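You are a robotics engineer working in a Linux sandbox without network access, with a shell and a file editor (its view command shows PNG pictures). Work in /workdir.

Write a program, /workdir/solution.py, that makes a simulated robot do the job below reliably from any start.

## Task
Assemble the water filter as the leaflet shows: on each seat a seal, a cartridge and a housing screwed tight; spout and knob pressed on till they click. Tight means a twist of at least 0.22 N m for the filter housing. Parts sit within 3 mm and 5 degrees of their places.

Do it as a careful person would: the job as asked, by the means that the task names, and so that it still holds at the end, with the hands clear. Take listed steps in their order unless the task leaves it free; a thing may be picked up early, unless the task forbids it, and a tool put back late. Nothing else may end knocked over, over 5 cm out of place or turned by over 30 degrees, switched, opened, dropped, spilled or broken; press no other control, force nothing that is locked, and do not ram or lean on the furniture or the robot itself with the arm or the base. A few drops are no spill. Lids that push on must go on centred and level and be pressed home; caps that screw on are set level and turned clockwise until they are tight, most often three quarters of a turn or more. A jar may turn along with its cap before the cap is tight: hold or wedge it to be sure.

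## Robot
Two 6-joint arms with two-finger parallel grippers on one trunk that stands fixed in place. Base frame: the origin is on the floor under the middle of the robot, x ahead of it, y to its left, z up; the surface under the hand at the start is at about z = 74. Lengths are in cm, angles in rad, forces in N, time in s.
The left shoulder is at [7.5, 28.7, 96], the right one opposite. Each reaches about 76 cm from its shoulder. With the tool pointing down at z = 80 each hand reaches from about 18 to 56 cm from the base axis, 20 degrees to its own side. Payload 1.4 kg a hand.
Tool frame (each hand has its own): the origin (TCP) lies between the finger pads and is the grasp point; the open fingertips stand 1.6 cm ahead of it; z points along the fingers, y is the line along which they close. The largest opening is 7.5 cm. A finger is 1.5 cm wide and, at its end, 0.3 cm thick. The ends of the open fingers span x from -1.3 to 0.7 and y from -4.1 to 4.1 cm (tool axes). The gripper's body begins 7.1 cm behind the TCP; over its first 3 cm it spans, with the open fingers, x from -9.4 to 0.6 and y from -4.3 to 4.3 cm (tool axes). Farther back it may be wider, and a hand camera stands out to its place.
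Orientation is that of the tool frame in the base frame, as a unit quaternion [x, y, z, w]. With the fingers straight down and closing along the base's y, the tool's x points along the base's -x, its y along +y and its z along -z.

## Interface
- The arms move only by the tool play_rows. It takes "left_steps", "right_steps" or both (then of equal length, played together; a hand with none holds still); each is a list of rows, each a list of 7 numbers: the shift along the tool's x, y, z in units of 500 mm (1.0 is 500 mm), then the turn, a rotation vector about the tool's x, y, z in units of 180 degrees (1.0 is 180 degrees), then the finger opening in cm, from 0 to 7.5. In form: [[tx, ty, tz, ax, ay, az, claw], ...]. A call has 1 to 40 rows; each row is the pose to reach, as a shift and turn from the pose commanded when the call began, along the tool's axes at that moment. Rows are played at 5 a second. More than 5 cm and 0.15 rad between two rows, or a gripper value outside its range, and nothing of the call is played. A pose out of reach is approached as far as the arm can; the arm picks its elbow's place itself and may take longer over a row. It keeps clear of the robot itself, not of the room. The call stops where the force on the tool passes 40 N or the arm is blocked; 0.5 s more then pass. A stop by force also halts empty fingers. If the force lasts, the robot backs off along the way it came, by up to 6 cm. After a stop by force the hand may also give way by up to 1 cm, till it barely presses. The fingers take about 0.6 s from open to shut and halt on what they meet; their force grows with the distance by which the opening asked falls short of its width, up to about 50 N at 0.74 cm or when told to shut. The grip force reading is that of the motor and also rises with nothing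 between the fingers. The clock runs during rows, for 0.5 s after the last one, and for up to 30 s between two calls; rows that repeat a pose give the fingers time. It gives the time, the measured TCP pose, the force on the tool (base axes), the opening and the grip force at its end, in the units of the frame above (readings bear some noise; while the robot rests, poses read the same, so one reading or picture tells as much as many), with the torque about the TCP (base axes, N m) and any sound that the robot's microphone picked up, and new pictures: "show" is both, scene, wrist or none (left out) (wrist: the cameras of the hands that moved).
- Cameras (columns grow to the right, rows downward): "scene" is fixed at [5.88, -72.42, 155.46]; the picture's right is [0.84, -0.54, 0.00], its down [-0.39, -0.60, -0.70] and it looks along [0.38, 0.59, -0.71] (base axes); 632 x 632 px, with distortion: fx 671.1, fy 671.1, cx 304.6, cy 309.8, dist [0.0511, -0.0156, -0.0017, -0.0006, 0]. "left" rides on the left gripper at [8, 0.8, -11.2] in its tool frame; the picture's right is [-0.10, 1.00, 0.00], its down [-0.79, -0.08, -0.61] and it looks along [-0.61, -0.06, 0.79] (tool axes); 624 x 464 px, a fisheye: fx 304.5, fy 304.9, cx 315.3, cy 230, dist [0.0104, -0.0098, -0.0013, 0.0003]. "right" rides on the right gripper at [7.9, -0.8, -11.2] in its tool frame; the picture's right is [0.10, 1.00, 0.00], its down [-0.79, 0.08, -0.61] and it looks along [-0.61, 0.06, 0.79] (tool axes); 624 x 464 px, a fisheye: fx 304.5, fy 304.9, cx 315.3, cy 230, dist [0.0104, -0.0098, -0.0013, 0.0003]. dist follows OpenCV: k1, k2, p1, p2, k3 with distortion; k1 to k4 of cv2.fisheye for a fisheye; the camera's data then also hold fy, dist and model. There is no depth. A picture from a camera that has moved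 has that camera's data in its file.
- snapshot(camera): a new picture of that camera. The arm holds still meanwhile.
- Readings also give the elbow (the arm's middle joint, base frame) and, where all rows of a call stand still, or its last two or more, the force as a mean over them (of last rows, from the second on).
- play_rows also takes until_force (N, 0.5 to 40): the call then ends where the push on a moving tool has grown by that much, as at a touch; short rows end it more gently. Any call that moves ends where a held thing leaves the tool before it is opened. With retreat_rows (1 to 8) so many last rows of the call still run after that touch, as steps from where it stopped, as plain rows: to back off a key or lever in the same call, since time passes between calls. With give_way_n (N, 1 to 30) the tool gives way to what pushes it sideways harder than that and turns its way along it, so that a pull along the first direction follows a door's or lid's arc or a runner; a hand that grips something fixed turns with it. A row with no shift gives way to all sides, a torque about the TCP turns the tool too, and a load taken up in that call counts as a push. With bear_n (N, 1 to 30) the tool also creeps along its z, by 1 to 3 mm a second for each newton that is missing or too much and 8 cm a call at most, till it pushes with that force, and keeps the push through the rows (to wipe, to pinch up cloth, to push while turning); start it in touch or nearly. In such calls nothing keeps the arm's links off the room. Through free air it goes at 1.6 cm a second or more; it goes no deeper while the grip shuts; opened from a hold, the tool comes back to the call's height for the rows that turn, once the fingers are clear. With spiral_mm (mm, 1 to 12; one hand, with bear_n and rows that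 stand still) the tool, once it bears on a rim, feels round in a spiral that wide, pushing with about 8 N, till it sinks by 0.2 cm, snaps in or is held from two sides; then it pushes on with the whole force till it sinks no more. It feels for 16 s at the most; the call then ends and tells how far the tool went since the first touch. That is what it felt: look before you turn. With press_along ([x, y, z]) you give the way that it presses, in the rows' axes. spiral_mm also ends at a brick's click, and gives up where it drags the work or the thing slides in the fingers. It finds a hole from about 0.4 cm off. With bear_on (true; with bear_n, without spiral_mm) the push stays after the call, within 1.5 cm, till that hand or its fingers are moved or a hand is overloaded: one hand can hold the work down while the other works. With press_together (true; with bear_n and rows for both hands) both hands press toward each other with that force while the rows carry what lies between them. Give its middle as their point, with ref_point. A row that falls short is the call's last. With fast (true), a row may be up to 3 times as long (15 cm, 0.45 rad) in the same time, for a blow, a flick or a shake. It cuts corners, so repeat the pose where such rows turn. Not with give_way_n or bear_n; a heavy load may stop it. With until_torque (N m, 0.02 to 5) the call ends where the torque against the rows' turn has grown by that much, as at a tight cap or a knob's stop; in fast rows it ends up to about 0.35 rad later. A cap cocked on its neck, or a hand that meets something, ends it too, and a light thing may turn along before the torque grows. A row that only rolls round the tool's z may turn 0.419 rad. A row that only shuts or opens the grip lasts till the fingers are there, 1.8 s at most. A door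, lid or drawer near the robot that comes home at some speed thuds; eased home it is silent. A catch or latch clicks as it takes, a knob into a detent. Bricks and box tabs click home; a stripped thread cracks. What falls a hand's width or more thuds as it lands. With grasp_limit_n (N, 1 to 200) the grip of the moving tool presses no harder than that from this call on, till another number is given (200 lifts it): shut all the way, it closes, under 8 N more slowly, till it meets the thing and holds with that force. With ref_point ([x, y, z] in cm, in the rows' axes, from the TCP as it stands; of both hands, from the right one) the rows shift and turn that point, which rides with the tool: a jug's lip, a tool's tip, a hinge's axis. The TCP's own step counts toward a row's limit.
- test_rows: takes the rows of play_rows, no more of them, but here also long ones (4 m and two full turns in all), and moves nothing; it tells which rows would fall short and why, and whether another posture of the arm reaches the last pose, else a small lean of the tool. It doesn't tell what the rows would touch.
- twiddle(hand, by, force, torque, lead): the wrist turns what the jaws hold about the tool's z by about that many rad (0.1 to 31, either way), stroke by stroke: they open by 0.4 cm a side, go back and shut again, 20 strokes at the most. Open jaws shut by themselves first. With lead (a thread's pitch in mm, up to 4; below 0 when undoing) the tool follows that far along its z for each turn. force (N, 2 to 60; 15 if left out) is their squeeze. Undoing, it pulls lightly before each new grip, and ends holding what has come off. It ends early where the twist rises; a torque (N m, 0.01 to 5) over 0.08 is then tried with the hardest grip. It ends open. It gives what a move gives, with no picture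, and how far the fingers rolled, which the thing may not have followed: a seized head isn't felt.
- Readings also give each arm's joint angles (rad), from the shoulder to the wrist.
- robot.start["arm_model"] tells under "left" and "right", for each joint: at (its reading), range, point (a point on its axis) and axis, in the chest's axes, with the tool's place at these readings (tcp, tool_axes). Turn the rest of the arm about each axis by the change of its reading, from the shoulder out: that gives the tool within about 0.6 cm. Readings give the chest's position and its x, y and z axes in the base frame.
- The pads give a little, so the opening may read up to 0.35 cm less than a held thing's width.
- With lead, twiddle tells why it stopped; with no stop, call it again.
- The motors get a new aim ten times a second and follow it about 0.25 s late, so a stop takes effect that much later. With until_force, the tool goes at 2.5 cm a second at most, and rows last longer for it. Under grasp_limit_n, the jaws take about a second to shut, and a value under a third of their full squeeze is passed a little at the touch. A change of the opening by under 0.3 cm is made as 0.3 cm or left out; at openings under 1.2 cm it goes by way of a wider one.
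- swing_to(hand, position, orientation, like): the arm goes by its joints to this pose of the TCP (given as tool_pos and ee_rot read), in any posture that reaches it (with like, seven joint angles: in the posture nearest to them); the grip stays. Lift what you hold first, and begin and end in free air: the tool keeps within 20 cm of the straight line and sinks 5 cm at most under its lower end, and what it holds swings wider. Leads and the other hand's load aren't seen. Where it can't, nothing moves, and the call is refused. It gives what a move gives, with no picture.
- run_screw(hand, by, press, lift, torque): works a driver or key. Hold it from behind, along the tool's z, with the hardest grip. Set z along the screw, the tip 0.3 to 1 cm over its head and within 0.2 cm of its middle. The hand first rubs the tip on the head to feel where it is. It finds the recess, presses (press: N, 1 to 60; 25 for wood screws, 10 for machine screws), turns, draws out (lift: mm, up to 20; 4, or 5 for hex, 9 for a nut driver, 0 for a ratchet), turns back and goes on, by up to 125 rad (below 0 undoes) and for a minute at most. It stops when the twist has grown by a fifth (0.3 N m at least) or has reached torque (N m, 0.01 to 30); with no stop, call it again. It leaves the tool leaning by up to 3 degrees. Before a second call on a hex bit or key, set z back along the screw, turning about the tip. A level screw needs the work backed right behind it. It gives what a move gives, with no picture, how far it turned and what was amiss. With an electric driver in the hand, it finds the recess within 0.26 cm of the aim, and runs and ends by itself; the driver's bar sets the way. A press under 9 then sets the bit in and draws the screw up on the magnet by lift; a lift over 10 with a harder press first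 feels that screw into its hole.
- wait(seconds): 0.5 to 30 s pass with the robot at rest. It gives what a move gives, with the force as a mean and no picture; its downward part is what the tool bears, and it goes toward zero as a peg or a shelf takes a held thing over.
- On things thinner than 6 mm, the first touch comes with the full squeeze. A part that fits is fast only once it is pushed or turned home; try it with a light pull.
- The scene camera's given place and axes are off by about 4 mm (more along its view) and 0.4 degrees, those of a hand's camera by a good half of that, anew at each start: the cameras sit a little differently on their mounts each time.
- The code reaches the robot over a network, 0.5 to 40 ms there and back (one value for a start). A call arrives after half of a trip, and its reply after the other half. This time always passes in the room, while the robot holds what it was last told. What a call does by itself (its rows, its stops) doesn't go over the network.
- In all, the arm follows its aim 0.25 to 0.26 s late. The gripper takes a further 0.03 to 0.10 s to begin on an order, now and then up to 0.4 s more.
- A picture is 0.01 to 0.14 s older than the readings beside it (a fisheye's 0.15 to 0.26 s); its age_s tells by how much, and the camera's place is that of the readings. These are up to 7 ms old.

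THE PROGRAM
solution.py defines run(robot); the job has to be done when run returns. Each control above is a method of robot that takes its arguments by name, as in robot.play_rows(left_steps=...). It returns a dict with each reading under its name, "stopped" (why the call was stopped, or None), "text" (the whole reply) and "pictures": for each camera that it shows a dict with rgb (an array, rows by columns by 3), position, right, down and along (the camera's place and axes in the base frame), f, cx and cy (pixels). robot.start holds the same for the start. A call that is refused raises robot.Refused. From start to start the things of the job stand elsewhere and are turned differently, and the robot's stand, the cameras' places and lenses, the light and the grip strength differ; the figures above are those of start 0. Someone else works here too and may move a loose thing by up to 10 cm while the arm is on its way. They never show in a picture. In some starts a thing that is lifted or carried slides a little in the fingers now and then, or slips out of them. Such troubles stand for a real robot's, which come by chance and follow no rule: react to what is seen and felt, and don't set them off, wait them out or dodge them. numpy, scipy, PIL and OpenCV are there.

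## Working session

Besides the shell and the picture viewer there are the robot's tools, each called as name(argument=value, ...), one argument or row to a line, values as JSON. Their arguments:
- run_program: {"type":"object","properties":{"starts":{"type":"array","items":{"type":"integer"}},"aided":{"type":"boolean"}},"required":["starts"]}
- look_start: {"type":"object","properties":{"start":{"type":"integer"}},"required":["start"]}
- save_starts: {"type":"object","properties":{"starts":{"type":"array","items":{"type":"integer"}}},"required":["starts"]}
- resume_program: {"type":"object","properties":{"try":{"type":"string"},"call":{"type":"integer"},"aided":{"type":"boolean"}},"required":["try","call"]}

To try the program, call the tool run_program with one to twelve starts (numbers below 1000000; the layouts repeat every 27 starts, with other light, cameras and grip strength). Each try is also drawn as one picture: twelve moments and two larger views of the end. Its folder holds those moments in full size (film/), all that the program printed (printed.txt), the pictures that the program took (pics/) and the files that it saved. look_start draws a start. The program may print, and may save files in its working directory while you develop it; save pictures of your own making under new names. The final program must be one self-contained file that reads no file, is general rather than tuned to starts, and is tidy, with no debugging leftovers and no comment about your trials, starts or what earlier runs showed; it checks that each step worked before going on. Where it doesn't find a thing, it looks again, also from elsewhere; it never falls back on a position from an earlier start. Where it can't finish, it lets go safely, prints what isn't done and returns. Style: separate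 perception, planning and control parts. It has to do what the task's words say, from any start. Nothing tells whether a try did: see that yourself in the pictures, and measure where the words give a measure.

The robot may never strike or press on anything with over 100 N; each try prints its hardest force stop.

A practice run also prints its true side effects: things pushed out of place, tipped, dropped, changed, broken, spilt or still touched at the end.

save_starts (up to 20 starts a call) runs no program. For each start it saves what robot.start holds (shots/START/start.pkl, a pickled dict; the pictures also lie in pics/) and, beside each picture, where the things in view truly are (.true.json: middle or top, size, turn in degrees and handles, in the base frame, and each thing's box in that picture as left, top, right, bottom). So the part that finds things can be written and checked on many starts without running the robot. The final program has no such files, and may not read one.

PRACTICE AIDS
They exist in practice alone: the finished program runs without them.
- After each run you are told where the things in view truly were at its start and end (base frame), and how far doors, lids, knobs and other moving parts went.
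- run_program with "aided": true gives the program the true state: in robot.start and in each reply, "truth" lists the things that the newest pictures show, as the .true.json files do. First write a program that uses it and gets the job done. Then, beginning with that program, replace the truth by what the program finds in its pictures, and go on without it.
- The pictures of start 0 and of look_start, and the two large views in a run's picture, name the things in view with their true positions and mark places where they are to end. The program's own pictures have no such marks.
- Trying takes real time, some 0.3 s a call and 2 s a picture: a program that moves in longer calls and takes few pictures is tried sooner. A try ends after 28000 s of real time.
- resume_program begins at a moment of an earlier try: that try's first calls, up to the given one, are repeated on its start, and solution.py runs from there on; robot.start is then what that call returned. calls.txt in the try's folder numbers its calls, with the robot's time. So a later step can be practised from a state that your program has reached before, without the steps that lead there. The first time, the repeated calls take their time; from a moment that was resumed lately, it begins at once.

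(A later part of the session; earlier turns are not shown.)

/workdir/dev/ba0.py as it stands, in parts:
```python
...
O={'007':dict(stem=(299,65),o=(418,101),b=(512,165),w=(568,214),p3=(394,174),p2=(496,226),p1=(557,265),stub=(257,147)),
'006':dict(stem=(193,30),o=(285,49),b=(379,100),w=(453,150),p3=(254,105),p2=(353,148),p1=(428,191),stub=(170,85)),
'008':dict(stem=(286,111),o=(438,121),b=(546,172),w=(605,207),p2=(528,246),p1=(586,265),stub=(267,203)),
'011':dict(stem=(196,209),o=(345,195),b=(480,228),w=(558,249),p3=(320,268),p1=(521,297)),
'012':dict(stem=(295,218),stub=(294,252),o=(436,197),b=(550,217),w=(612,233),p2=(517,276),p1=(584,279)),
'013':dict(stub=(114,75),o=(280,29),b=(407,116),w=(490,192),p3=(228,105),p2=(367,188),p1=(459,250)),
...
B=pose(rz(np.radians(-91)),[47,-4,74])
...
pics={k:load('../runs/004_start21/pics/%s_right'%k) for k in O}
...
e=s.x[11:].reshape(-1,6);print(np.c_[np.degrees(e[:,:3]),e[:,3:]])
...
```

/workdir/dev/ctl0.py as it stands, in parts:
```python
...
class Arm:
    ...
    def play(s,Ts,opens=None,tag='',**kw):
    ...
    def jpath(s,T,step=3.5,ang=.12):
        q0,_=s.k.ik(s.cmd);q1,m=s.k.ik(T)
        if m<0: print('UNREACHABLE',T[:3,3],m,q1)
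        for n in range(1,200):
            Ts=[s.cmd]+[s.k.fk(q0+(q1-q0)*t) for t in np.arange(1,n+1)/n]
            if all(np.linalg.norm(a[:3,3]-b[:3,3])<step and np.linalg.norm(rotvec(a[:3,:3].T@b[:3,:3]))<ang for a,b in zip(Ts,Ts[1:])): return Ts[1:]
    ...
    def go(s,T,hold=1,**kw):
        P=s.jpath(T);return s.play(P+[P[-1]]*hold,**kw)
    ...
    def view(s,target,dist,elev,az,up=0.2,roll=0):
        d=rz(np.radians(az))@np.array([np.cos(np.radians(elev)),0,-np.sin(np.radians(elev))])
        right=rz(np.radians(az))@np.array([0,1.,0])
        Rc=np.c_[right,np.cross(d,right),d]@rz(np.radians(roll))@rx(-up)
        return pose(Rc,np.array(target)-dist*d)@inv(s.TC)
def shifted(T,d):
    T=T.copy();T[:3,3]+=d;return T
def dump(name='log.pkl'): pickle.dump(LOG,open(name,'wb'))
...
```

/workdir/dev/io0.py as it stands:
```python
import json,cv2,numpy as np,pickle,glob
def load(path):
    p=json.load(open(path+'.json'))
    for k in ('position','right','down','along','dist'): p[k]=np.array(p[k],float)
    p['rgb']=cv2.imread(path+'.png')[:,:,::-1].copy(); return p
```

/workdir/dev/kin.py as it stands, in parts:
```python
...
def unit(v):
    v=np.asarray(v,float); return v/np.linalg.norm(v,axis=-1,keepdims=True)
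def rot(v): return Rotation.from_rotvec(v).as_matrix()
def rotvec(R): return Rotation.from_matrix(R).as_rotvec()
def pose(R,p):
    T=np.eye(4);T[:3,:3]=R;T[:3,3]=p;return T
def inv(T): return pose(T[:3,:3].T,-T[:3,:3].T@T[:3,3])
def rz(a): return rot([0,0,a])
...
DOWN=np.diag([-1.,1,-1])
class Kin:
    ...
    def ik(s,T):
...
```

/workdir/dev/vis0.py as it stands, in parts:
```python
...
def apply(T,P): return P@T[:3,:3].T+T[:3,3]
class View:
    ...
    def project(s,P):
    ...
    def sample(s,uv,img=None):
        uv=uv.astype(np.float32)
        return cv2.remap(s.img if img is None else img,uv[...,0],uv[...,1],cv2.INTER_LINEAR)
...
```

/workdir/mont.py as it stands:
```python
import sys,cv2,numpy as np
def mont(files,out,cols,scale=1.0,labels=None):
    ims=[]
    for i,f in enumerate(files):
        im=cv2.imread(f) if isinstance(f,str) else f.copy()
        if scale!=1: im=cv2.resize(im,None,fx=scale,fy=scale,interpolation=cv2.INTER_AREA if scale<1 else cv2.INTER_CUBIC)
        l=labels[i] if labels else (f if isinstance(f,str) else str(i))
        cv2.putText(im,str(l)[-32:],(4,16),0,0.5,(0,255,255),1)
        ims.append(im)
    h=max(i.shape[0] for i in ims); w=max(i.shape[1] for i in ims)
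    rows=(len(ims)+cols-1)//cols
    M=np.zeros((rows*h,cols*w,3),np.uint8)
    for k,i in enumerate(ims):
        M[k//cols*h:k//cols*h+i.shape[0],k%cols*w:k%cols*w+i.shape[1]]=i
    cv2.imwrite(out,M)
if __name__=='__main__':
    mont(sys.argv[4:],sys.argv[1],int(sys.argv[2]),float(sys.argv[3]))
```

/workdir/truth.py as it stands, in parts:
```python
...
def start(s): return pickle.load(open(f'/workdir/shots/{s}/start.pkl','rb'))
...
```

View /workdir/v/a.png

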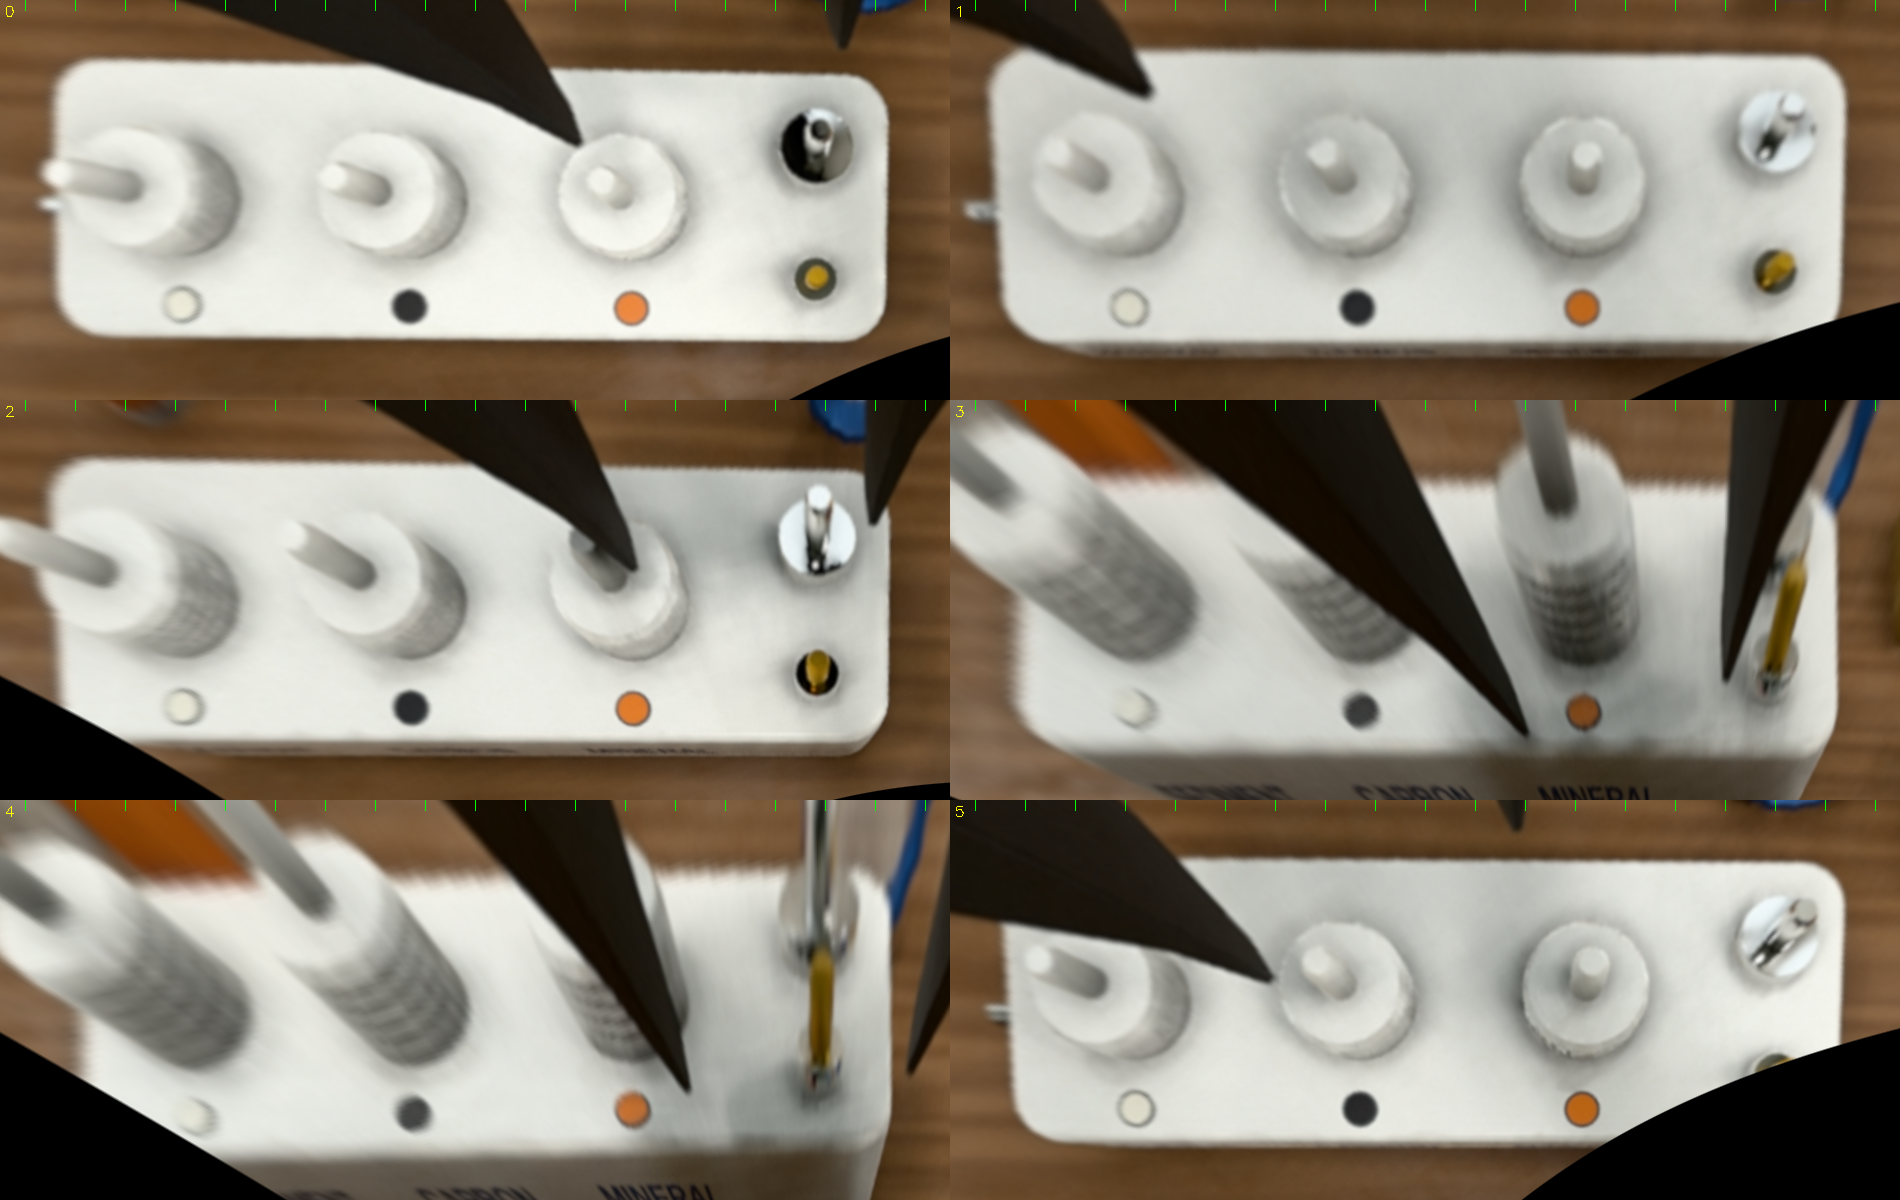

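```bash
cd /workdir/dev; cat > edge0.py <<'E'
from vis0 import *
from scipy.ndimage import gaussian_filter1d
Z=np.array([0,0,1.])
def ring(c,r,n,a0=0):
    a=a0+np.arange(n)*2*np.pi/n;o=np.c_[np.cos(a),np.sin(a),0*a]
    return np.asarray(c)+r*o,np.cross(Z,o),o
def flanks(c,r,z0,z1,eye,n):
    d=eye[:2]-np.asarray(c[:2]);L=np.hypot(*d);b=np.arctan2(d[1],d[0]);h=np.arccos(min(r/L,1))
    a=np.repeat([b+h,b-h],n);o=np.c_[np.cos(a),np.sin(a),0*a];z=np.tile(np.linspace(z0,z1,n),2)
    return np.array([c[0],c[1],0])+r*o+z[:,None]*Z,np.tile(Z,(2*n,1)),o
def pick(c,m): return tuple(x[m] for x in c)
def facing(c,eye): return ((eye-c[0])*c[2]).sum(1)>0
def rrect(a,b,r,step):
    P=[];O=[]
    for k in range(4):
        R=rz(k*np.pi/2);u,v=(a,b) if k%2==0 else (b,a)
        n=int(round({0:18,1:58}[k%2]/step));t=(np.arange(n)+.5)/n*2-1
        P.append(np.c_[0*t+u,t*(v-r),0*t]@R.T);O.append(np.c_[0*t+1,0*t,0*t]@R.T)
        t=(np.arange(6)+.5)/6*np.pi/2;o=np.c_[np.cos(t),np.sin(t),0*t]
        P.append((o*r+[u-r,v-r,0])@R.T);O.append(o@R.T)
    P=np.vstack(P);O=np.vstack(O);return P,np.cross(Z,O),O
G=dict(a=16.5,b=5.5,rc=1.8,h=3.6,rf=.3,hb=0.,s0=-2.5,sp=9.,sy=0.,dy=-4.3,dr=.65,nr=2.3,nh=5.0,pr=.6,ph=6.7,tx=13.8,ty=2.,kx=13.8,ky=-3.3,kr=.45,kh=5.6,tr=1.45,th=3.9,ur=.5,uh=6.1,dx=0.)
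def base_contour(eye,g,eye0=None):
    e0=eye if eye0 is None else eye0
    out=[]
    P,t,o=rrect(g['a'],g['b'],g['rc'],1);P0,_,_=rrect(G['a'],G['b'],G['rc'],1)
    f=((e0-P0)*o).sum(1)>0
    c=P-o*g['rf']+Z*(g['h']-g['rf']);n=unit(np.cross(t,c-eye));n*=np.sign((n*(o+Z)).sum(1))[:,None]
    out.append(('body',)+pick((c+n*g['rf'],t,n),~f))
    out.append(('foot',)+pick((P+Z*g['hb'],t,o-Z),f))
    for i in range(3):
        x=g['s0']+(i-1)*g['sp']
        out.append(('dot',)+ring([x+g['dx'],g['dy'],g['h']],g['dr'],14))
        f=facing(ring([G['s0']+(i-1)*9,0,0],2.3,30),e0)
        out.append(('necktop',)+pick(ring([x,g['sy'],g['nh']],g['nr'],30),f))
        out.append(('neckfar',)+pick(ring([x,g['sy'],g['nh']],g['nr'],30),~f))
        out.append(('neckfoot',)+pick(ring([x,g['sy'],g['h']],g['nr'],30),f))
        out.append(('peg',)+flanks([x,g['sy']],g['pr'],g['nh']+.3,g['ph']-.4,eye,4))
        out.append(('pegtop',)+pick(ring([x,g['sy'],g['ph']],g['pr'],12),~facing(ring([G['s0']+(i-1)*9,0,0],.6,12),e0)))
    out.append(('brass',)+flanks([g['kx'],g['ky']],g['kr'],4.3,g['kh']-.2,eye,5))
    out.append(('brass',)+pick(ring([g['kx'],g['ky'],g['kh']],g['kr'],12),~facing(ring([G['kx'],G['ky'],0],.45,12),e0)))
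    out.append(('disc',)+ring([g['tx'],g['ty'],g['th']],g['tr'],20))
    out.append(('stub',)+flanks([g['tx'],g['ty']],g['ur'],4.6,g['uh']-.2,eye,4))
    out.append(('stub',)+pick(ring([g['tx'],g['ty'],g['uh']],g['ur'],12),~facing(ring([G['tx'],G['ty'],0],.5,12),e0)))
    return out
def flat(c): return np.concatenate([[k]*len(P) for k,P,_,_ in c]),*[np.vstack([x[i] for x in c]) for i in (1,2,3)]
def lum(c): return c@np.array([.3,.5,.2],np.float32)
# channel that is high inside, sign (0: either), least step
KIND={'body':(lambda c:c[...,2],1,12),'foot':(lambda c:200*c[...,2]/(c[...,0]+8),1,8),'dot':(lambda c:-c[...,2],1,8),
 'necktop':(lum,1,2.5),'neckfar':(lum,0,2),'neckfoot':(lum,-1,2),'peg':(lum,0,3),'pegtop':(lum,0,3),
 'brass':(lambda c:c[...,0]+c[...,1]-2*c[...,2],1,12),'disc':(lum,0,10),'stub':(lum,0,10)}
def search(v,M,kinds,P,t,o,w,mask=None):
    Pc=apply(M,P);d=np.linalg.norm(Pc,axis=1)[:,None];tc=t@M[:3,:3].T
    n=unit(np.cross(tc,Pc));n*=np.sign((n*(o@M[:3,:3].T)).sum(1))[:,None]
    s=np.arange(-w-2,w+2.01,.5);step=n*d/v.f
    acc=0
    for k in (-1,0,1):
        uv=v.project(Pc[:,None]+step[:,None]*s[None,:,None]+(tc*d/v.f*k)[:,None]);acc=acc+v.sample(uv)/3
        if k==0: uv0=uv
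    ok=(v.sample(uv0,mask).min(1)>.99) if mask is not None else np.ones(len(P),bool)
    g=np.zeros((len(P),len(s)));thr=np.zeros(len(P))
    for k in set(kinds):
        m=kinds==k;ch,sg,th=KIND[k];x=-gaussian_filter1d(ch(acc[m]),1.5,axis=1,order=1,mode='nearest')*2
        g[m]=x*sg if sg else abs(x);thr[m]=th
    i=4+np.argmax((g*np.exp(-.5*(s/(1.2*w))**2))[:,4:-4],1);r=np.arange(len(P))
    for _ in range(2): i=np.clip(i+(g[r,i+1]>g[r,i])*1-(g[r,i-1]>g[r,i])*1,2,len(s)-3)
    a,b,c=g[r,i-1],g[r,i],g[r,i+1]
    ok&=(b>thr)&(b>=a)&(b>=c)
    x=s[i]+.5*np.clip(.5*(a-c)/np.minimum(a-2*b+c,-1e-6),-1,1)
    Q=Pc+step*x[:,None];m=unit(np.cross(tc,Q));m*=np.sign((m*n).sum(1))[:,None]
    return ok,m,Q,b/thr
def open_mask(side):
    m=np.zeros((464,624),np.float32);cv2.circle(m,(315,230),318,1,-1);m[:2]=0;m[:,:2]=0;m[:,-2:]=0
    poly=np.array([(233,178),(244,190),(232,330),(312,332),(312,364),(380,364),(381,250),(386,190),(402,190),(440,245),(505,318),(500,350),(460,400),(440,464),(160,464),(155,400),(104,335),(115,300),(180,232)])
    if side=='left': poly=poly*[-1,1]+[630,0]
    cv2.fillPoly(m,[poly.astype(np.int32)],0);return m
E
cat > ba1.py <<'E'
exec(open('ba0.py').read().split('from vis0')[0])
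from edge0 import *
import sys;sys.path.insert(0,'..')
from mont import mont
V=[View(pics[k]) for k in O]
Ms=[inv(pose(rot(e[i,:3])@v.T[:3,:3],v.T[:3,3]+e[i,3:]))@B@pose(np.eye(3),[-.15,-.1,.25]) for i,v in enumerate(V)]
mask=open_mask('right');g=dict(G)
fixed=['a','hb','rf'];free=[k for k in g if k not in fixed]
for it,w in enumerate((8,6,4,3,3,2,2,2)):
    obs=[]
    for v,M in zip(V,Ms):
        eye=inv(M)[:3,3];k,P,t,o=flat(base_contour(eye,g));ok,m,Q,st=search(v,M,k,P,t,o,w,mask);obs.append((eye,k,ok,m,Q))
    def upd(x):
        gg=dict(g);gg.update({k:g[k]+x[j] for j,k in enumerate(free)});y=x[len(free):].reshape(-1,6)
        return gg,[M@pose(rot(u[:3]),u[3:]) for M,u in zip(Ms,y)]
    def res(x):
        gg,MM=upd(x);r=[]
        for M,(eye,k,ok,m,Q) in zip(MM,obs):
            P=apply(M,flat(base_contour(inv(M)[:3,3],gg,eye))[1]);r.append(((m*unit(P)).sum(1)*304)[ok])
        return np.concatenate(r+[x[:len(free)]*(30 if it<1 else 2)])
    s=least_squares(res,np.zeros(len(free)+6*len(V)),loss='cauchy',f_scale=w/5,max_nfev=12)
    r=res(s.x);g,Ms=upd(s.x);print(it,np.median(abs(r)))
print({k:round(float(x),2) for k,x in g.items()})
ks=np.concatenate([k[ok] for _,k,ok,_,_ in obs]);r=r[:len(ks)]
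for k in set(ks): print(k,(ks==k).sum(),np.median(r[ks==k]).round(2),np.median(abs(r[ks==k])).round(2))
ims=[]
for v,M,(eye,k,ok,m,Q) in zip(V,Ms,obs):
    C=B@pose(np.eye(3),[1,0,0])@inv(M);print(np.degrees(rotvec(C[:3,:3]@v.T[:3,:3].T)),C[:3,3]-v.T[:3,3])
    im=cv2.resize(v.p['rgb'][:320,100:,::-1],None,fx=1.8,fy=1.8,interpolation=cv2.INTER_CUBIC)
    for p,b in zip(v.project(apply(M,flat(base_contour(eye,g))[1])),ok): cv2.circle(im,tuple(((p-[100,0]+.5)*1.8*8-4).astype(int)),8,(0,200,0) if b else (0,0,255),-1,16,3)
    ims.append(im)
mont([ims[i] for i in (0,2,3,5)],'../v/a.png',2)
E
python3 ba1.py
```

```text
[13.612 -3.33   5.63  13.742  1.854  6.063 -2.674  8.951 -0.206 -4.321  3.843] 77.39711460614666
[[-2.683  2.22   3.126  0.318  0.264  0.21 ]
 [-4.564 -1.706  3.009 -0.954 -0.18   0.225]
 [-3.138  0.679  3.286  0.736  0.516  0.392]
 [-5.995  2.98   1.999  0.602 -0.276 -0.012]
 [-5.873  3.13   2.56   0.382 -0.038 -0.048]
 [-5.375  0.039  2.897 -0.269  0.033  0.166]
 [-4.663 -4.952  2.32  -0.816 -0.32  -0.369]]
0 0.35212016500244125
1 0.27686769208477313
2 0.24580329171911153
3 0.20712406207324285
4 0.20144586153157507
5 0.18180972592159406
6 0.1794646670212443
7 0.18064260907667773
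{'a': 16.5, 'b': 5.51, 'rc': 1.87, 'h': 3.1, 'rf': 0.3, 'hb': 0.0, 's0': -2.71, 'sp': 8.8, 'sy': -0.01, 'dy': -4.2, 'dr': 0.7, 'nr': 2.31, 'nh': 4.41, 'pr': 0.59, 'ph': 6.05, 'tx': 13.51, 'ty': 2.26, 'kx': 13.45, 'ky': -3.03, 'kr': 0.37, 'kh': 4.84, 'tr': 1.47, 'th': 3.66, 'ur': 0.34, 'uh': 5.32, 'dx': -0.02}
necktop 234 -0.11 0.46
peg 132 -0.07 0.27
neckfar 277 0.06 0.51
neckfoot 252 0.01 0.15
pegtop 104 0.05 0.55
disc 82 -0.02 0.34
body 628 0.01 0.09
foot 299 -0.02 0.1
dot 277 -0.03 0.31
stub 63 0.02 0.43
brass 76 -0.03 0.22
[-4.222  3.024  3.511] [ 0.703 -0.134 -0.08 ]
[-5.622  2.521  2.829] [ 1.033 -0.455 -0.251]
[-4.078  2.194  3.168] [ 1.142 -0.062  0.065]
[-6.396  2.582  1.651] [ 0.762 -0.898 -0.795]
[-5.686  3.161  1.826] [ 0.512 -0.623 -0.831]
[-5.792  2.978  2.969] [ 0.771 -0.636 -0.46 ]
[-6.384  1.541  2.505] [ 1.031 -0.738 -0.532]
```

View /workdir/v/a.png

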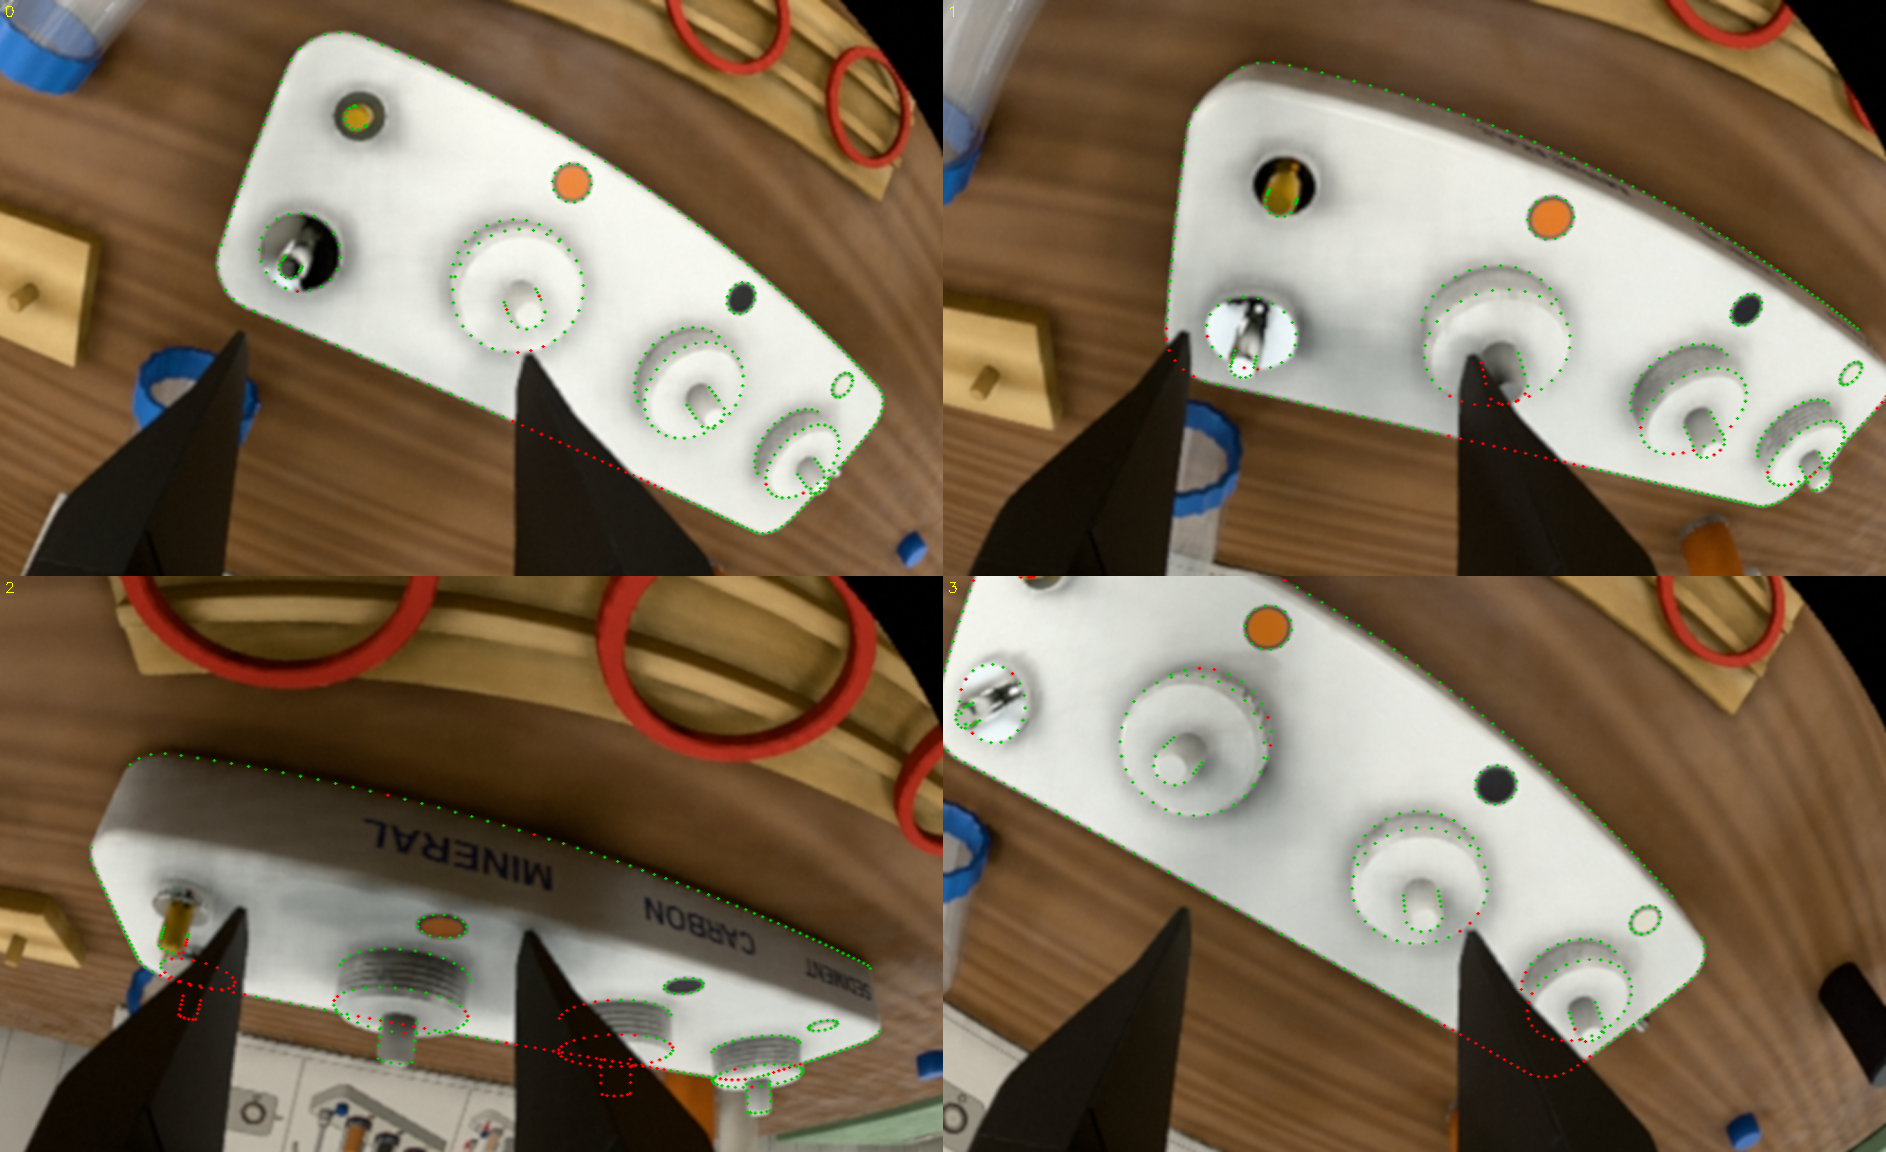

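```bash
cd /workdir; cat > dev/x2.py <<'E'
GP=np.array([[0,4,1.6],[0,-4,1.6],[10,2,-11],[10,-2,-11],[8,0,-9],[-9.4,4.3,-7],[-9.4,-4.3,-7],[0,5,-7],[0,-5,-7],[-9,0,-17],[0,0,-17]])
def safe(T,bx):
    P=GP@T[:3,:3].T+T[:3,3]
    return P[:,2].min()>84 and P[:,0].max()<bx+14 and P[:,0].min()>20
def run(robot):
    rng=np.random.default_rng(1)
    b=[t for t in robot.start['truth'] if 'base' in t['name']][0];c=np.array(b['centre'])
    R=Arm(robot,'right');L=Arm(robot,'left')
    L.go(pose(DOWN,[25,45,98]));R.go(pose(DOWN,[25,-45,98]),show='scene')
    for a,sg in ((R,1),(L,-1)):
        n=0
        while n<26:
            T=a.view(c+[0,rng.uniform(-8,8),0],rng.uniform(20,34),rng.uniform(20,85),sg*rng.uniform(-40,130),rng.uniform(.15,.5),rng.uniform(-30,30))
            if a.k.ik(T)[1]<.08 or not safe(T,c[0]): continue
            if not all(safe(X,c[0]) for X in a.jpath(T)[3:]): continue
            a.go(T,hold=2,show='both' if n%9==4 else 'wrist',tag='view');n+=1
            if n%9==0:
                for d in ([0,0,1.5],[0,1.5,0]):
                    for sgn in (1,-1):
                        P=[shifted(T,sgn*np.array(d))]*2+[T]*3
                        a.play(P,tag='from%s'%(sgn*np.array(d)),**({'show':'wrist'} if n==9 else {}))
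        a.go(pose(DOWN,[25,-45*sg,98]))
    dump()
E
cat dev/kin.py dev/ctl0.py dev/x2.py > solution.py
```

```text
(no output)
```

run_program(
  starts=[2,6,16],
  aided=true,
)

```text
start 2: the program ran to its end; ended at 196 s after 72 calls; force stops 0; side effects: none; picture: runs/005_start2/film.png
truly, at the start (base frame, cm): water filter base middle [43.6, -2.8, 77.3], turned -90.0 degrees; sealing ring middle [32.6, 11.0, 75.8], turned -95.0 degrees; white sediment cartridge middle [44.6, 21.3, 77.8], turned 50.0 degrees; sealing ring middle [31.9, 2.5, 75.8], turned -95.0 degrees; black carbon cartridge middle [40.2, 32.5, 77.8], turned 33.0 degrees; sealing ring middle [31.2, -6.0, 75.8], turned -95.0 degrees; orange mineral cartridge middle [45.5, 42.3, 77.8], turned -100.0 degrees; filter housing middle [35.1, -31.0, 76.8], turned -91.0 degrees; filter housing middle [25.4, -22.3, 76.8], turned 103.0 degrees; filter housing middle [61.5, -34.0, 76.8], turned 68.0 degrees; swivel spout middle [62.0, -10.0, 75.5], turned 69.0 degrees; tap knob middle [62.0, 2.2, 74.9], turned -19.0 degrees; seal rest middle [31.9, 2.5, 74.8], turned -95.0 degrees; spout holder middle [51.5, -34.0, 75.5], turned -90.0 degrees
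truly, at the end (base frame, cm): water filter base middle [43.6, -2.8, 77.3], turned -90.0 degrees; sealing ring middle [32.6, 11.0, 75.8], turned -95.0 degrees; white sediment cartridge middle [44.6, 21.3, 77.8], turned 50.0 degrees; sealing ring middle [31.9, 2.5, 75.8], turned -95.0 degrees; black carbon cartridge middle [40.2, 32.5, 77.8], turned 33.0 degrees; sealing ring middle [31.2, -6.0, 75.8], turned -95.0 degrees; orange mineral cartridge middle [45.5, 42.3, 77.8], turned -100.0 degrees; filter housing middle [35.1, -31.0, 76.8], turned -91.0 degrees; filter housing middle [25.4, -22.3, 76.8], turned 103.0 degrees; filter housing middle [61.5, -34.0, 76.8], turned 68.0 degrees; swivel spout middle [62.0, -10.0, 75.5], turned 69.0 degrees; tap knob middle [62.0, 2.2, 74.9], turned -19.0 degrees; spout holder middle [51.5, -34.0, 75.5], turned -90.0 degrees
r [-0.09  0.12 -0.12] [0.1 0.6 0.1] F [-0.2, 1.1, 1.6] [0.01, 0.09, 0.03] open 7.51 0.0 
view left t 154.7 real 7.8 25 pos [37.5  -2.09 87.15] err [-0.04 -0.01  0.18] [-0.6  0.1  0. ] F [-0.8, 2.1, 0.2] [-0.03, 0.04, -0.02] open 7.51 0.1 
view left t 158.4 real 5.7 16 pos [35.85  8.56 91.95] err [-0.02  0.02 -0.04] [0.2 0.  0. ] F [1.5, -1.3, 0.3] [0.03, 0.0, 0.03] open 7.51 0.0 
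view left t 160.6 real 4.4 8 pos [40.56 -6.22 90.53] err [0.16 0.2  0.26] [-0.2 -0.3  0. ] F [-7.9, 6.2, -1.8] [-0.04, -0.09, 0.06] open 7.51 0.1 
from[0.  0.  1.5] left t 162.1 real 1.7 5 pos [40.46 -6.26 90.62] err [0.06 0.16 0.35] [-0.  -0.4 -0.1] F [0.4, 0.0, -0.2] [0.05, 0.02, 0.0] open 7.51 0.0 
from[-0.  -0.  -1.5] left t 163.6 real 1.7 5 pos [40.5  -6.4  90.48] err [0.1  0.02 0.21] [-0.2 -0.4 -0.1] F [-1.1, 1.7, -0.8] [-0.03, -0.02, 0.0] open 7.51 0.1 
from[0.  1.5 0. ] left t 165.1 real 1.7 5 pos [40.55 -6.32 90.74] err [0.15 0.1  0.47] [-0.6 -0.5 -0. ] F [-1.7, 2.0, 0.0] [-0.03, 0.01, -0.01] open 7.51 0.1 
from[-0.  -1.5 -0. ] left t 166.6 real 2.0 5 pos [40.18 -6.41 89.8 ] err [-0.22  0.01 -0.47] [ 0.6  0.4 -0. ] F [-3.1, 4.7, -2.0] [-0.04, -0.04, 0.04] open 7.51 0.0 
view left t 168.4 real 3.7 6 pos [40.91  5.25 91.66] err [-0.05  0.1  -0.11] [0.3 0.4 0.2] F [2.4, -1.0, -1.0] [0.03, -0.03, 0.07] open 7.51 0.0 
view left t 170.7 real 4.5 9 pos [42.34  7.41 97.46] err [0.   0.06 0.15] [-0.3 -0.1  0.2] F [-1.6, 1.0, -1.2] [-0.01, 0.01, -0.04] open 7.51 0.1 
view left t 174.9 real 6.2 18 pos [36.23 -3.12 90.38] err [0.01 0.   0.32] [-0.2  0.3 -0.1] F [0.2, 1.6, 0.2] [-0.06, 0.01, -0.02] open 7.51 0.1 
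view left t 178.6 real 5.7 16 pos [39.96  3.5  90.95] err [-0.03 -0.02 -0.22] [0.3 0.5 0.2] F [1.8, -0.9, 1.0] [0.04, -0.02, 0.02] open 7.51 0.0 
view left t 180.3 real 5.1 6 pos [43.29 -0.1  86.54] err [0.01 0.1  0.17] [-0.2 -0.3 -0.4] F [-1.5, 1.8, -0.4] [-0.01, 0.02, -0.04] open 7.51 0.0 
view left t 182.1 real 3.3 6 pos [37.71  4.33 95.17] err [-0.07 -0.07  0.02] [-0.   0.1 -0.5] F [1.9, -2.4, 1.2] [0.05, 0.05, -0.02] open 7.51 0.1 
view left t 186.5 real 6.9 19 pos [45.49  8.52 97.12] err [-0.1  -0.    0.15] [-0.1 -0.5  0.1] F [-1.6, 0.9, -1.2] [-0.02, 0.01, 0.05] open 7.51 0.0 
view left t 192.0 real 7.7 25 pos [41.6   2.72 89.11] err [-0.04  0.09  0.26] [-0.3  0.1 -0. ] F [-2.0, 1.4, -0.1] [0.0, -0.01, -0.03] open 7.51 0.1 
 left t 196.4 real 5.3 19 pos [25.06 44.97 97.96] err [ 0.06 -0.03 -0.04] [-0.   0.2 -0. ] F [-1.3, -2.1, -1.4] [0.03, -0.02, 0.04] open 7.51 0.0

start 6: the program ran to its end; ended at 196 s after 72 calls; force stops 0; side effects: none; picture: runs/005_start6/film.png
truly, at the start (base frame, cm): water filter base middle [47.4, -7.2, 77.3], turned -91.0 degrees; sealing ring middle [33.2, 8.4, 75.8], turned -98.0 degrees; white sediment cartridge middle [61.2, 2.4, 77.8], turned 66.0 degrees; sealing ring middle [32.0, 0.0, 75.8], turned -98.0 degrees; black carbon cartridge middle [32.0, 19.9, 77.8], turned 165.0 degrees; sealing ring middle [30.8, -8.4, 75.8], turned -98.0 degrees; orange mineral cartridge middle [62.6, 28.7, 77.8], turned 126.0 degrees; filter housing middle [28.8, -34.2, 76.8], turned 7.0 degrees; filter housing middle [41.8, -43.2, 76.8], turned -113.0 degrees; filter housing middle [33.6, -22.3, 76.8], turned -129.0 degrees; swivel spout middle [59.9, -24.6, 75.0], turned -52.0 degrees; tap knob middle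 [52.2, 18.3, 74.9], turned 122.0 degrees; seal rest middle [32.0, 0.0, 74.8], turned -98.0 degrees; spout holder middle [55.5, -37.4, 75.5], turned -91.0 degrees
truly, at the end (base frame, cm): water filter base middle [47.4, -7.2, 77.3], turned -91.0 degrees; sealing ring middle [33.2, 8.4, 75.8], turned -98.0 degrees; white sediment cartridge middle [61.2, 2.4, 77.8], turned 66.0 degrees; sealing ring middle [32.0, 0.0, 75.8], turned -98.0 degrees; black carbon cartridge middle [32.0, 19.9, 77.8], turned 165.0 degrees; sealing ring middle [30.8, -8.4, 75.8], turned -98.0 degrees; orange mineral cartridge middle [62.6, 28.7, 77.8], turned 126.0 degrees; filter housing middle [28.8, -34.2, 76.8], turned 7.0 degrees; filter housing middle [41.8, -43.2, 76.8], turned -113.0 degrees; filter housing middle [33.6, -22.3, 76.8], turned -129.0 degrees; swivel spout middle [59.9, -24.6, 75.0], turned -52.0 degrees; tap knob middle [52.2, 18.3, 74.9], turned 122.0 degrees; spout holder middle [55.5, -37.4, 75.5], turned -91.0 degrees
7.88 90.06] err [0.04 0.05 0.25] [ 0.2 -0.6 -0.1] F [-2.1, 2.1, -0.8] [-0.02, -0.02, -0.03] open 7.5 0.1 
view left t 152.2 real 5.9 17 pos [41.06 -3.39 87.14] err [-0.07 -0.12 -0.24] [ 0.2  0.3 -0.3] F [1.3, -1.1, 0.2] [0.01, 0.03, -0.05] open 7.5 0.1 
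view left t 156.1 real 6.2 17 pos [46.22  8.84 93.12] err [-0.11 -0.   -0.3 ] [0.2 0.3 0.3] F [0.1, -0.9, -1.0] [0.04, 0.0, 0.02] open 7.5 0.2 
view left t 158.6 real 5.1 10 pos [34.2   9.5  87.54] err [ 0.1   0.06 -0.01] [0.2 0.5 0.1] F [1.1, -1.2, 0.5] [0.03, 0.05, 0.0] open 7.5 0.1 
from[0.  0.  1.5] left t 160.2 real 1.7 5 pos [34.21  9.5  87.78] err [0.11 0.06 0.23] [-0.1  0.2  0.1] F [0.4, -0.2, 1.6] [0.02, 0.02, 0.01] open 7.5 0.0 
from[-0.  -0.  -1.5] left t 161.7 real 1.7 5 pos [34.05  9.4  87.35] err [-0.05 -0.04 -0.2 ] [0.  0.4 0. ] F [0.5, 0.3, -1.4] [0.01, 0.01, -0.03] open 7.5 0.1 
from[0.  1.5 0. ] left t 163.2 real 1.7 5 pos [34.02  9.54 87.4 ] err [-0.08  0.1  -0.15] [ 0.   0.3 -0.1] F [-1.0, 1.8, 1.3] [0.01, -0.01, -0.06] open 7.5 0.1 
from[-0.  -1.5 -0. ] left t 164.7 real 1.7 5 pos [34.15  9.34 87.52] err [ 0.05 -0.1  -0.03] [-0.1  0.2  0.3] F [1.9, -1.0, -0.7] [0.01, 0.02, 0.0] open 7.5 0.1 
view left t 169.1 real 7.4 19 pos [37.73 -9.07 93.1 ] err [0.11 0.05 0.1 ] [-0.2  0.1 -0.1] F [-0.7, 2.7, -1.9] [-0.02, 0.0, -0.02] open 7.5 0.1 
view left t 173.6 real 6.2 20 pos [47.5   8.89 94.3 ] err [-0.15 -0.13 -0.18] [0.3 0.4 0. ] F [-6.5, 2.2, -2.9] [-0.05, -0.1, -0.03] open 7.5 0.0 
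view left t 177.8 real 6.4 18 pos [ 36.54 -11.7   88.7 ] err [-0.02  0.07 -0.35] [0.3 0.6 0. ] F [0.9, -1.7, 0.2] [0.0, 0.02, -0.04] open 7.5 0.0 
view left t 181.1 real 5.3 14 pos [ 35.18 -13.22  90.76] err [ 0.06 -0.05  0.21] [-0.5  0.2  0.4] F [0.3, 1.2, -0.8] [-0.02, 0.03, 0.0] open 7.5 0.2 
view left t 183.1 real 4.9 7 pos [38.54 -1.22 92.71] err [-0.13 -0.1  -0.06] [0.3 0.3 0.4] F [2.2, -1.1, 0.2] [0.03, 0.0, 0.03] open 7.5 0.1 
view left t 185.2 real 4.2 8 pos [35.75 -7.18 89.93] err [ 0.05 -0.01  0.29] [-0.3  0.4 -0. ] F [0.1, 1.2, 0.4] [0.01, 0.02, -0.01] open 7.5 0.1 
view left t 188.8 real 5.7 15 pos [47.12 -1.21 91.22] err [-0.05  0.01  0.19] [ 0.  -0.5 -0.1] F [-4.0, 2.0, -1.4] [0.05, -0.04, -0.02] open 7.5 0.2 
view left t 192.1 real 5.5 14 pos [38.55 -0.23 87.57] err [ 0.06  0.01 -0.22] [-0.1  0.5  0.3] F [2.1, -1.1, 0.3] [-0.02, 0.01, 0.02] open 7.5 0.1 
 left t 196.4 real 5.0 19 pos [24.99 45.01 97.93] err [-0.01  0.01 -0.07] [-0.   0.5  0.1] F [0.8, -0.9, -1.2] [0.04, 0.03, 0.02] open 7.5 0.1

start 16: the program ran to its end; ended at 187 s after 72 calls; force stops 0; side effects: none; picture: runs/005_start16/film.png
truly, at the start (base frame, cm): water filter base middle [46.2, 7.2, 77.3], turned -89.0 degrees; sealing ring middle [30.7, 9.7, 75.8], turned -88.0 degrees; white sediment cartridge middle [35.7, 21.1, 77.8], turned -113.0 degrees; sealing ring middle [30.9, 1.2, 75.8], turned -88.0 degrees; black carbon cartridge middle [33.8, 44.4, 77.8], turned -123.0 degrees; sealing ring middle [31.2, -7.3, 75.8], turned -88.0 degrees; orange mineral cartridge middle [61.4, 20.9, 77.8], turned -153.0 degrees; filter housing middle [40.2, -31.5, 76.8], turned 101.0 degrees; filter housing middle [29.5, -22.6, 76.8], turned 35.0 degrees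; filter housing middle [42.9, -17.6, 76.8], turned -24.0 degrees; swivel spout middle [59.8, -24.4, 75.2], turned -132.0 degrees; tap knob middle [36.1, 28.6, 74.9], turned 87.0 degrees; seal rest middle [30.9, 1.2, 74.8], turned -88.0 degrees; spout holder middle [59.6, -17.9, 75.5], turned -105.0 degrees
truly, at the end (base frame, cm): water filter base middle [46.2, 7.2, 77.3], turned -89.0 degrees; sealing ring middle [30.7, 9.7, 75.8], turned -88.0 degrees; white sediment cartridge middle [35.7, 21.1, 77.8], turned -113.0 degrees; sealing ring middle [30.9, 1.2, 75.8], turned -88.0 degrees; black carbon cartridge middle [33.8, 44.4, 77.8], turned -123.0 degrees; sealing ring middle [31.2, -7.3, 75.8], turned -88.0 degrees; orange mineral cartridge middle [61.4, 20.9, 77.8], turned -153.0 degrees; filter housing middle [40.2, -31.5, 76.8], turned 101.0 degrees; filter housing middle [29.5, -22.6, 76.8], turned 35.0 degrees; filter housing middle [42.9, -17.6, 76.8], turned -24.0 degrees; swivel spout middle [59.8, -24.4, 75.2], turned -132.0 degrees; tap knob middle [36.1, 28.6, 74.9], turned 87.0 degrees
6] [ 0.4 -0.2  0.3] F [-1.1, -0.4, -0.2] [-0.01, -0.04, 0.04] open 7.49 0.1 
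view left t 149.7 real 3.8 6 pos [45.67  9.95 86.63] err [-0.19  0.17  0.24] [-0.1 -0.  -0.2] F [-2.1, 2.1, -0.3] [-0.01, 0.01, -0.04] open 7.49 0.0 
view left t 151.5 real 3.6 6 pos [40.41 14.17 95.45] err [ 0.05 -0.22  0.28] [ 0.2  0.2 -0. ] F [0.4, -1.1, 0.9] [0.0, 0.01, 0.02] open 7.49 0.0 
view left t 153.6 real 4.2 8 pos [45.68 11.51 91.76] err [-0.18  0.01  0.29] [-0.4 -0.2 -0. ] F [-2.1, 0.5, -1.3] [0.02, 0.05, -0.03] open 7.49 0.1 
from[0.  0.  1.5] left t 155.2 real 2.2 5 pos [45.72 11.59 91.67] err [-0.14  0.09  0.2 ] [-0.4 -0.1  0.1] F [1.4, -0.8, 0.7] [-0.01, 0.04, 0.02] open 7.49 0.0 
from[-0.  -0.  -1.5] left t 156.7 real 1.8 5 pos [45.68 11.5  91.3 ] err [-0.18 -0.   -0.17] [-0.2  0.  -0. ] F [-1.0, 0.8, 0.2] [-0.05, -0.01, 0.03] open 7.49 0.1 
from[0.  1.5 0. ] left t 158.3 real 1.7 5 pos [45.83 11.54 91.67] err [-0.03  0.04  0.2 ] [-0.5 -0.4  0.1] F [-2.7, 1.9, 0.2] [-0.02, -0.01, -0.02] open 7.49 0.0 
from[-0.  -1.5 -0. ] left t 159.8 real 1.8 5 pos [45.54 11.42 90.88] err [-0.32 -0.08 -0.59] [-0.1  0.6 -0.1] F [0.0, -0.7, -0.3] [0.0, -0.02, 0.02] open 7.49 0.0 
view left t 161.5 real 3.7 6 pos [44.04 12.58 88.65] err [-0.2  -0.02 -0.22] [-0.   0.6 -0.4] F [2.5, -0.9, 0.5] [-0.02, 0.03, 0.0] open 7.49 0.1 
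view left t 164.5 real 4.7 12 pos [40.63  4.93 91.85] err [-0.19  0.09 -0.2 ] [0.  0.6 0.2] F [2.0, -2.1, -0.4] [-0.02, 0.02, 0.01] open 7.49 0.0 
view left t 166.7 real 4.5 8 pos [37.08  8.55 87.61] err [ 0.08 -0.22 -0.01] [0.2 0.5 0.1] F [1.6, 0.3, -0.6] [0.05, 0.02, 0.0] open 7.49 0.1 
view left t 169.6 real 4.8 12 pos [42.37  8.11 87.43] err [-0.23 -0.15  0.14] [-0.4  0.  -0.3] F [-2.1, 0.9, -0.4] [-0.06, -0.01, -0.01] open 7.49 0.1 
view left t 172.0 real 5.0 9 pos [41.42  6.57 89.57] err [ 0.02  0.09 -0.23] [0.4 0.3 0.5] F [1.1, -1.5, 0.8] [0.01, 0.01, 0.01] open 7.49 0.1 
view left t 175.3 real 5.9 14 pos [46.2   8.13 96.74] err [-0.07  0.02  0.09] [-0.4  0.1  0.2] F [-1.9, 0.9, -0.9] [-0.02, -0.01, 0.0] open 7.49 0.0 
view left t 176.7 real 3.5 4 pos [46.76  7.88 93.56] err [-0.13 -0.17 -0.26] [ 0.5  0.3 -0.5] F [1.7, -1.7, 0.8] [0.03, -0.03, -0.02] open 7.49 0.0 
view left t 181.9 real 7.8 23 pos [39.69 -1.69 88.38] err [-0.07  0.05  0.1 ] [-0.2  0.3  0.1] F [-0.8, 1.6, -0.7] [-0.02, 0.04, -0.02] open 7.49 0.0 
 left t 186.9 real 6.0 22 pos [25.18 45.15 97.88] err [ 0.18  0.15 -0.12] [ 0.6  0.1 -0. ] F [1.2, 0.2, 0.7] [0.0, 0.03, 0.02] open 7.49 0.1
```

```bash
ls -la /workdir/runs/*/log.pkl /workdir/runs/*/pics/000_left.png
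```

```text
-rw-r--r-- 1 agent agent   418622 Jan  1  1970 /workdir/runs/003_start21/pics/000_left.png
-rw-r--r-- 1 agent agent 17253289 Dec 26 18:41 /workdir/runs/004_start21/log.pkl
-rw-r--r-- 1 agent agent   421690 Jan  1  1970 /workdir/runs/004_start21/pics/000_left.png
-rw-r--r-- 1 agent agent 60850450 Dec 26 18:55 /workdir/runs/005_start16/log.pkl
-rw-r--r-- 1 agent agent   392634 Jan  1  1970 /workdir/runs/005_start16/pics/000_left.png
-rw-r--r-- 1 agent agent 60851468 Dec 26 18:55 /workdir/runs/005_start2/log.pkl
-rw-r--r-- 1 agent agent   399511 Jan  1  1970 /workdir/runs/005_start2/pics/000_left.png
-rw-r--r-- 1 agent agent 60848462 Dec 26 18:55 /workdir/runs/005_start6/log.pkl
-rw-r--r-- 1 agent agent   460700 Jan  1  1970 /workdir/runs/005_start6/pics/000_left.png
```

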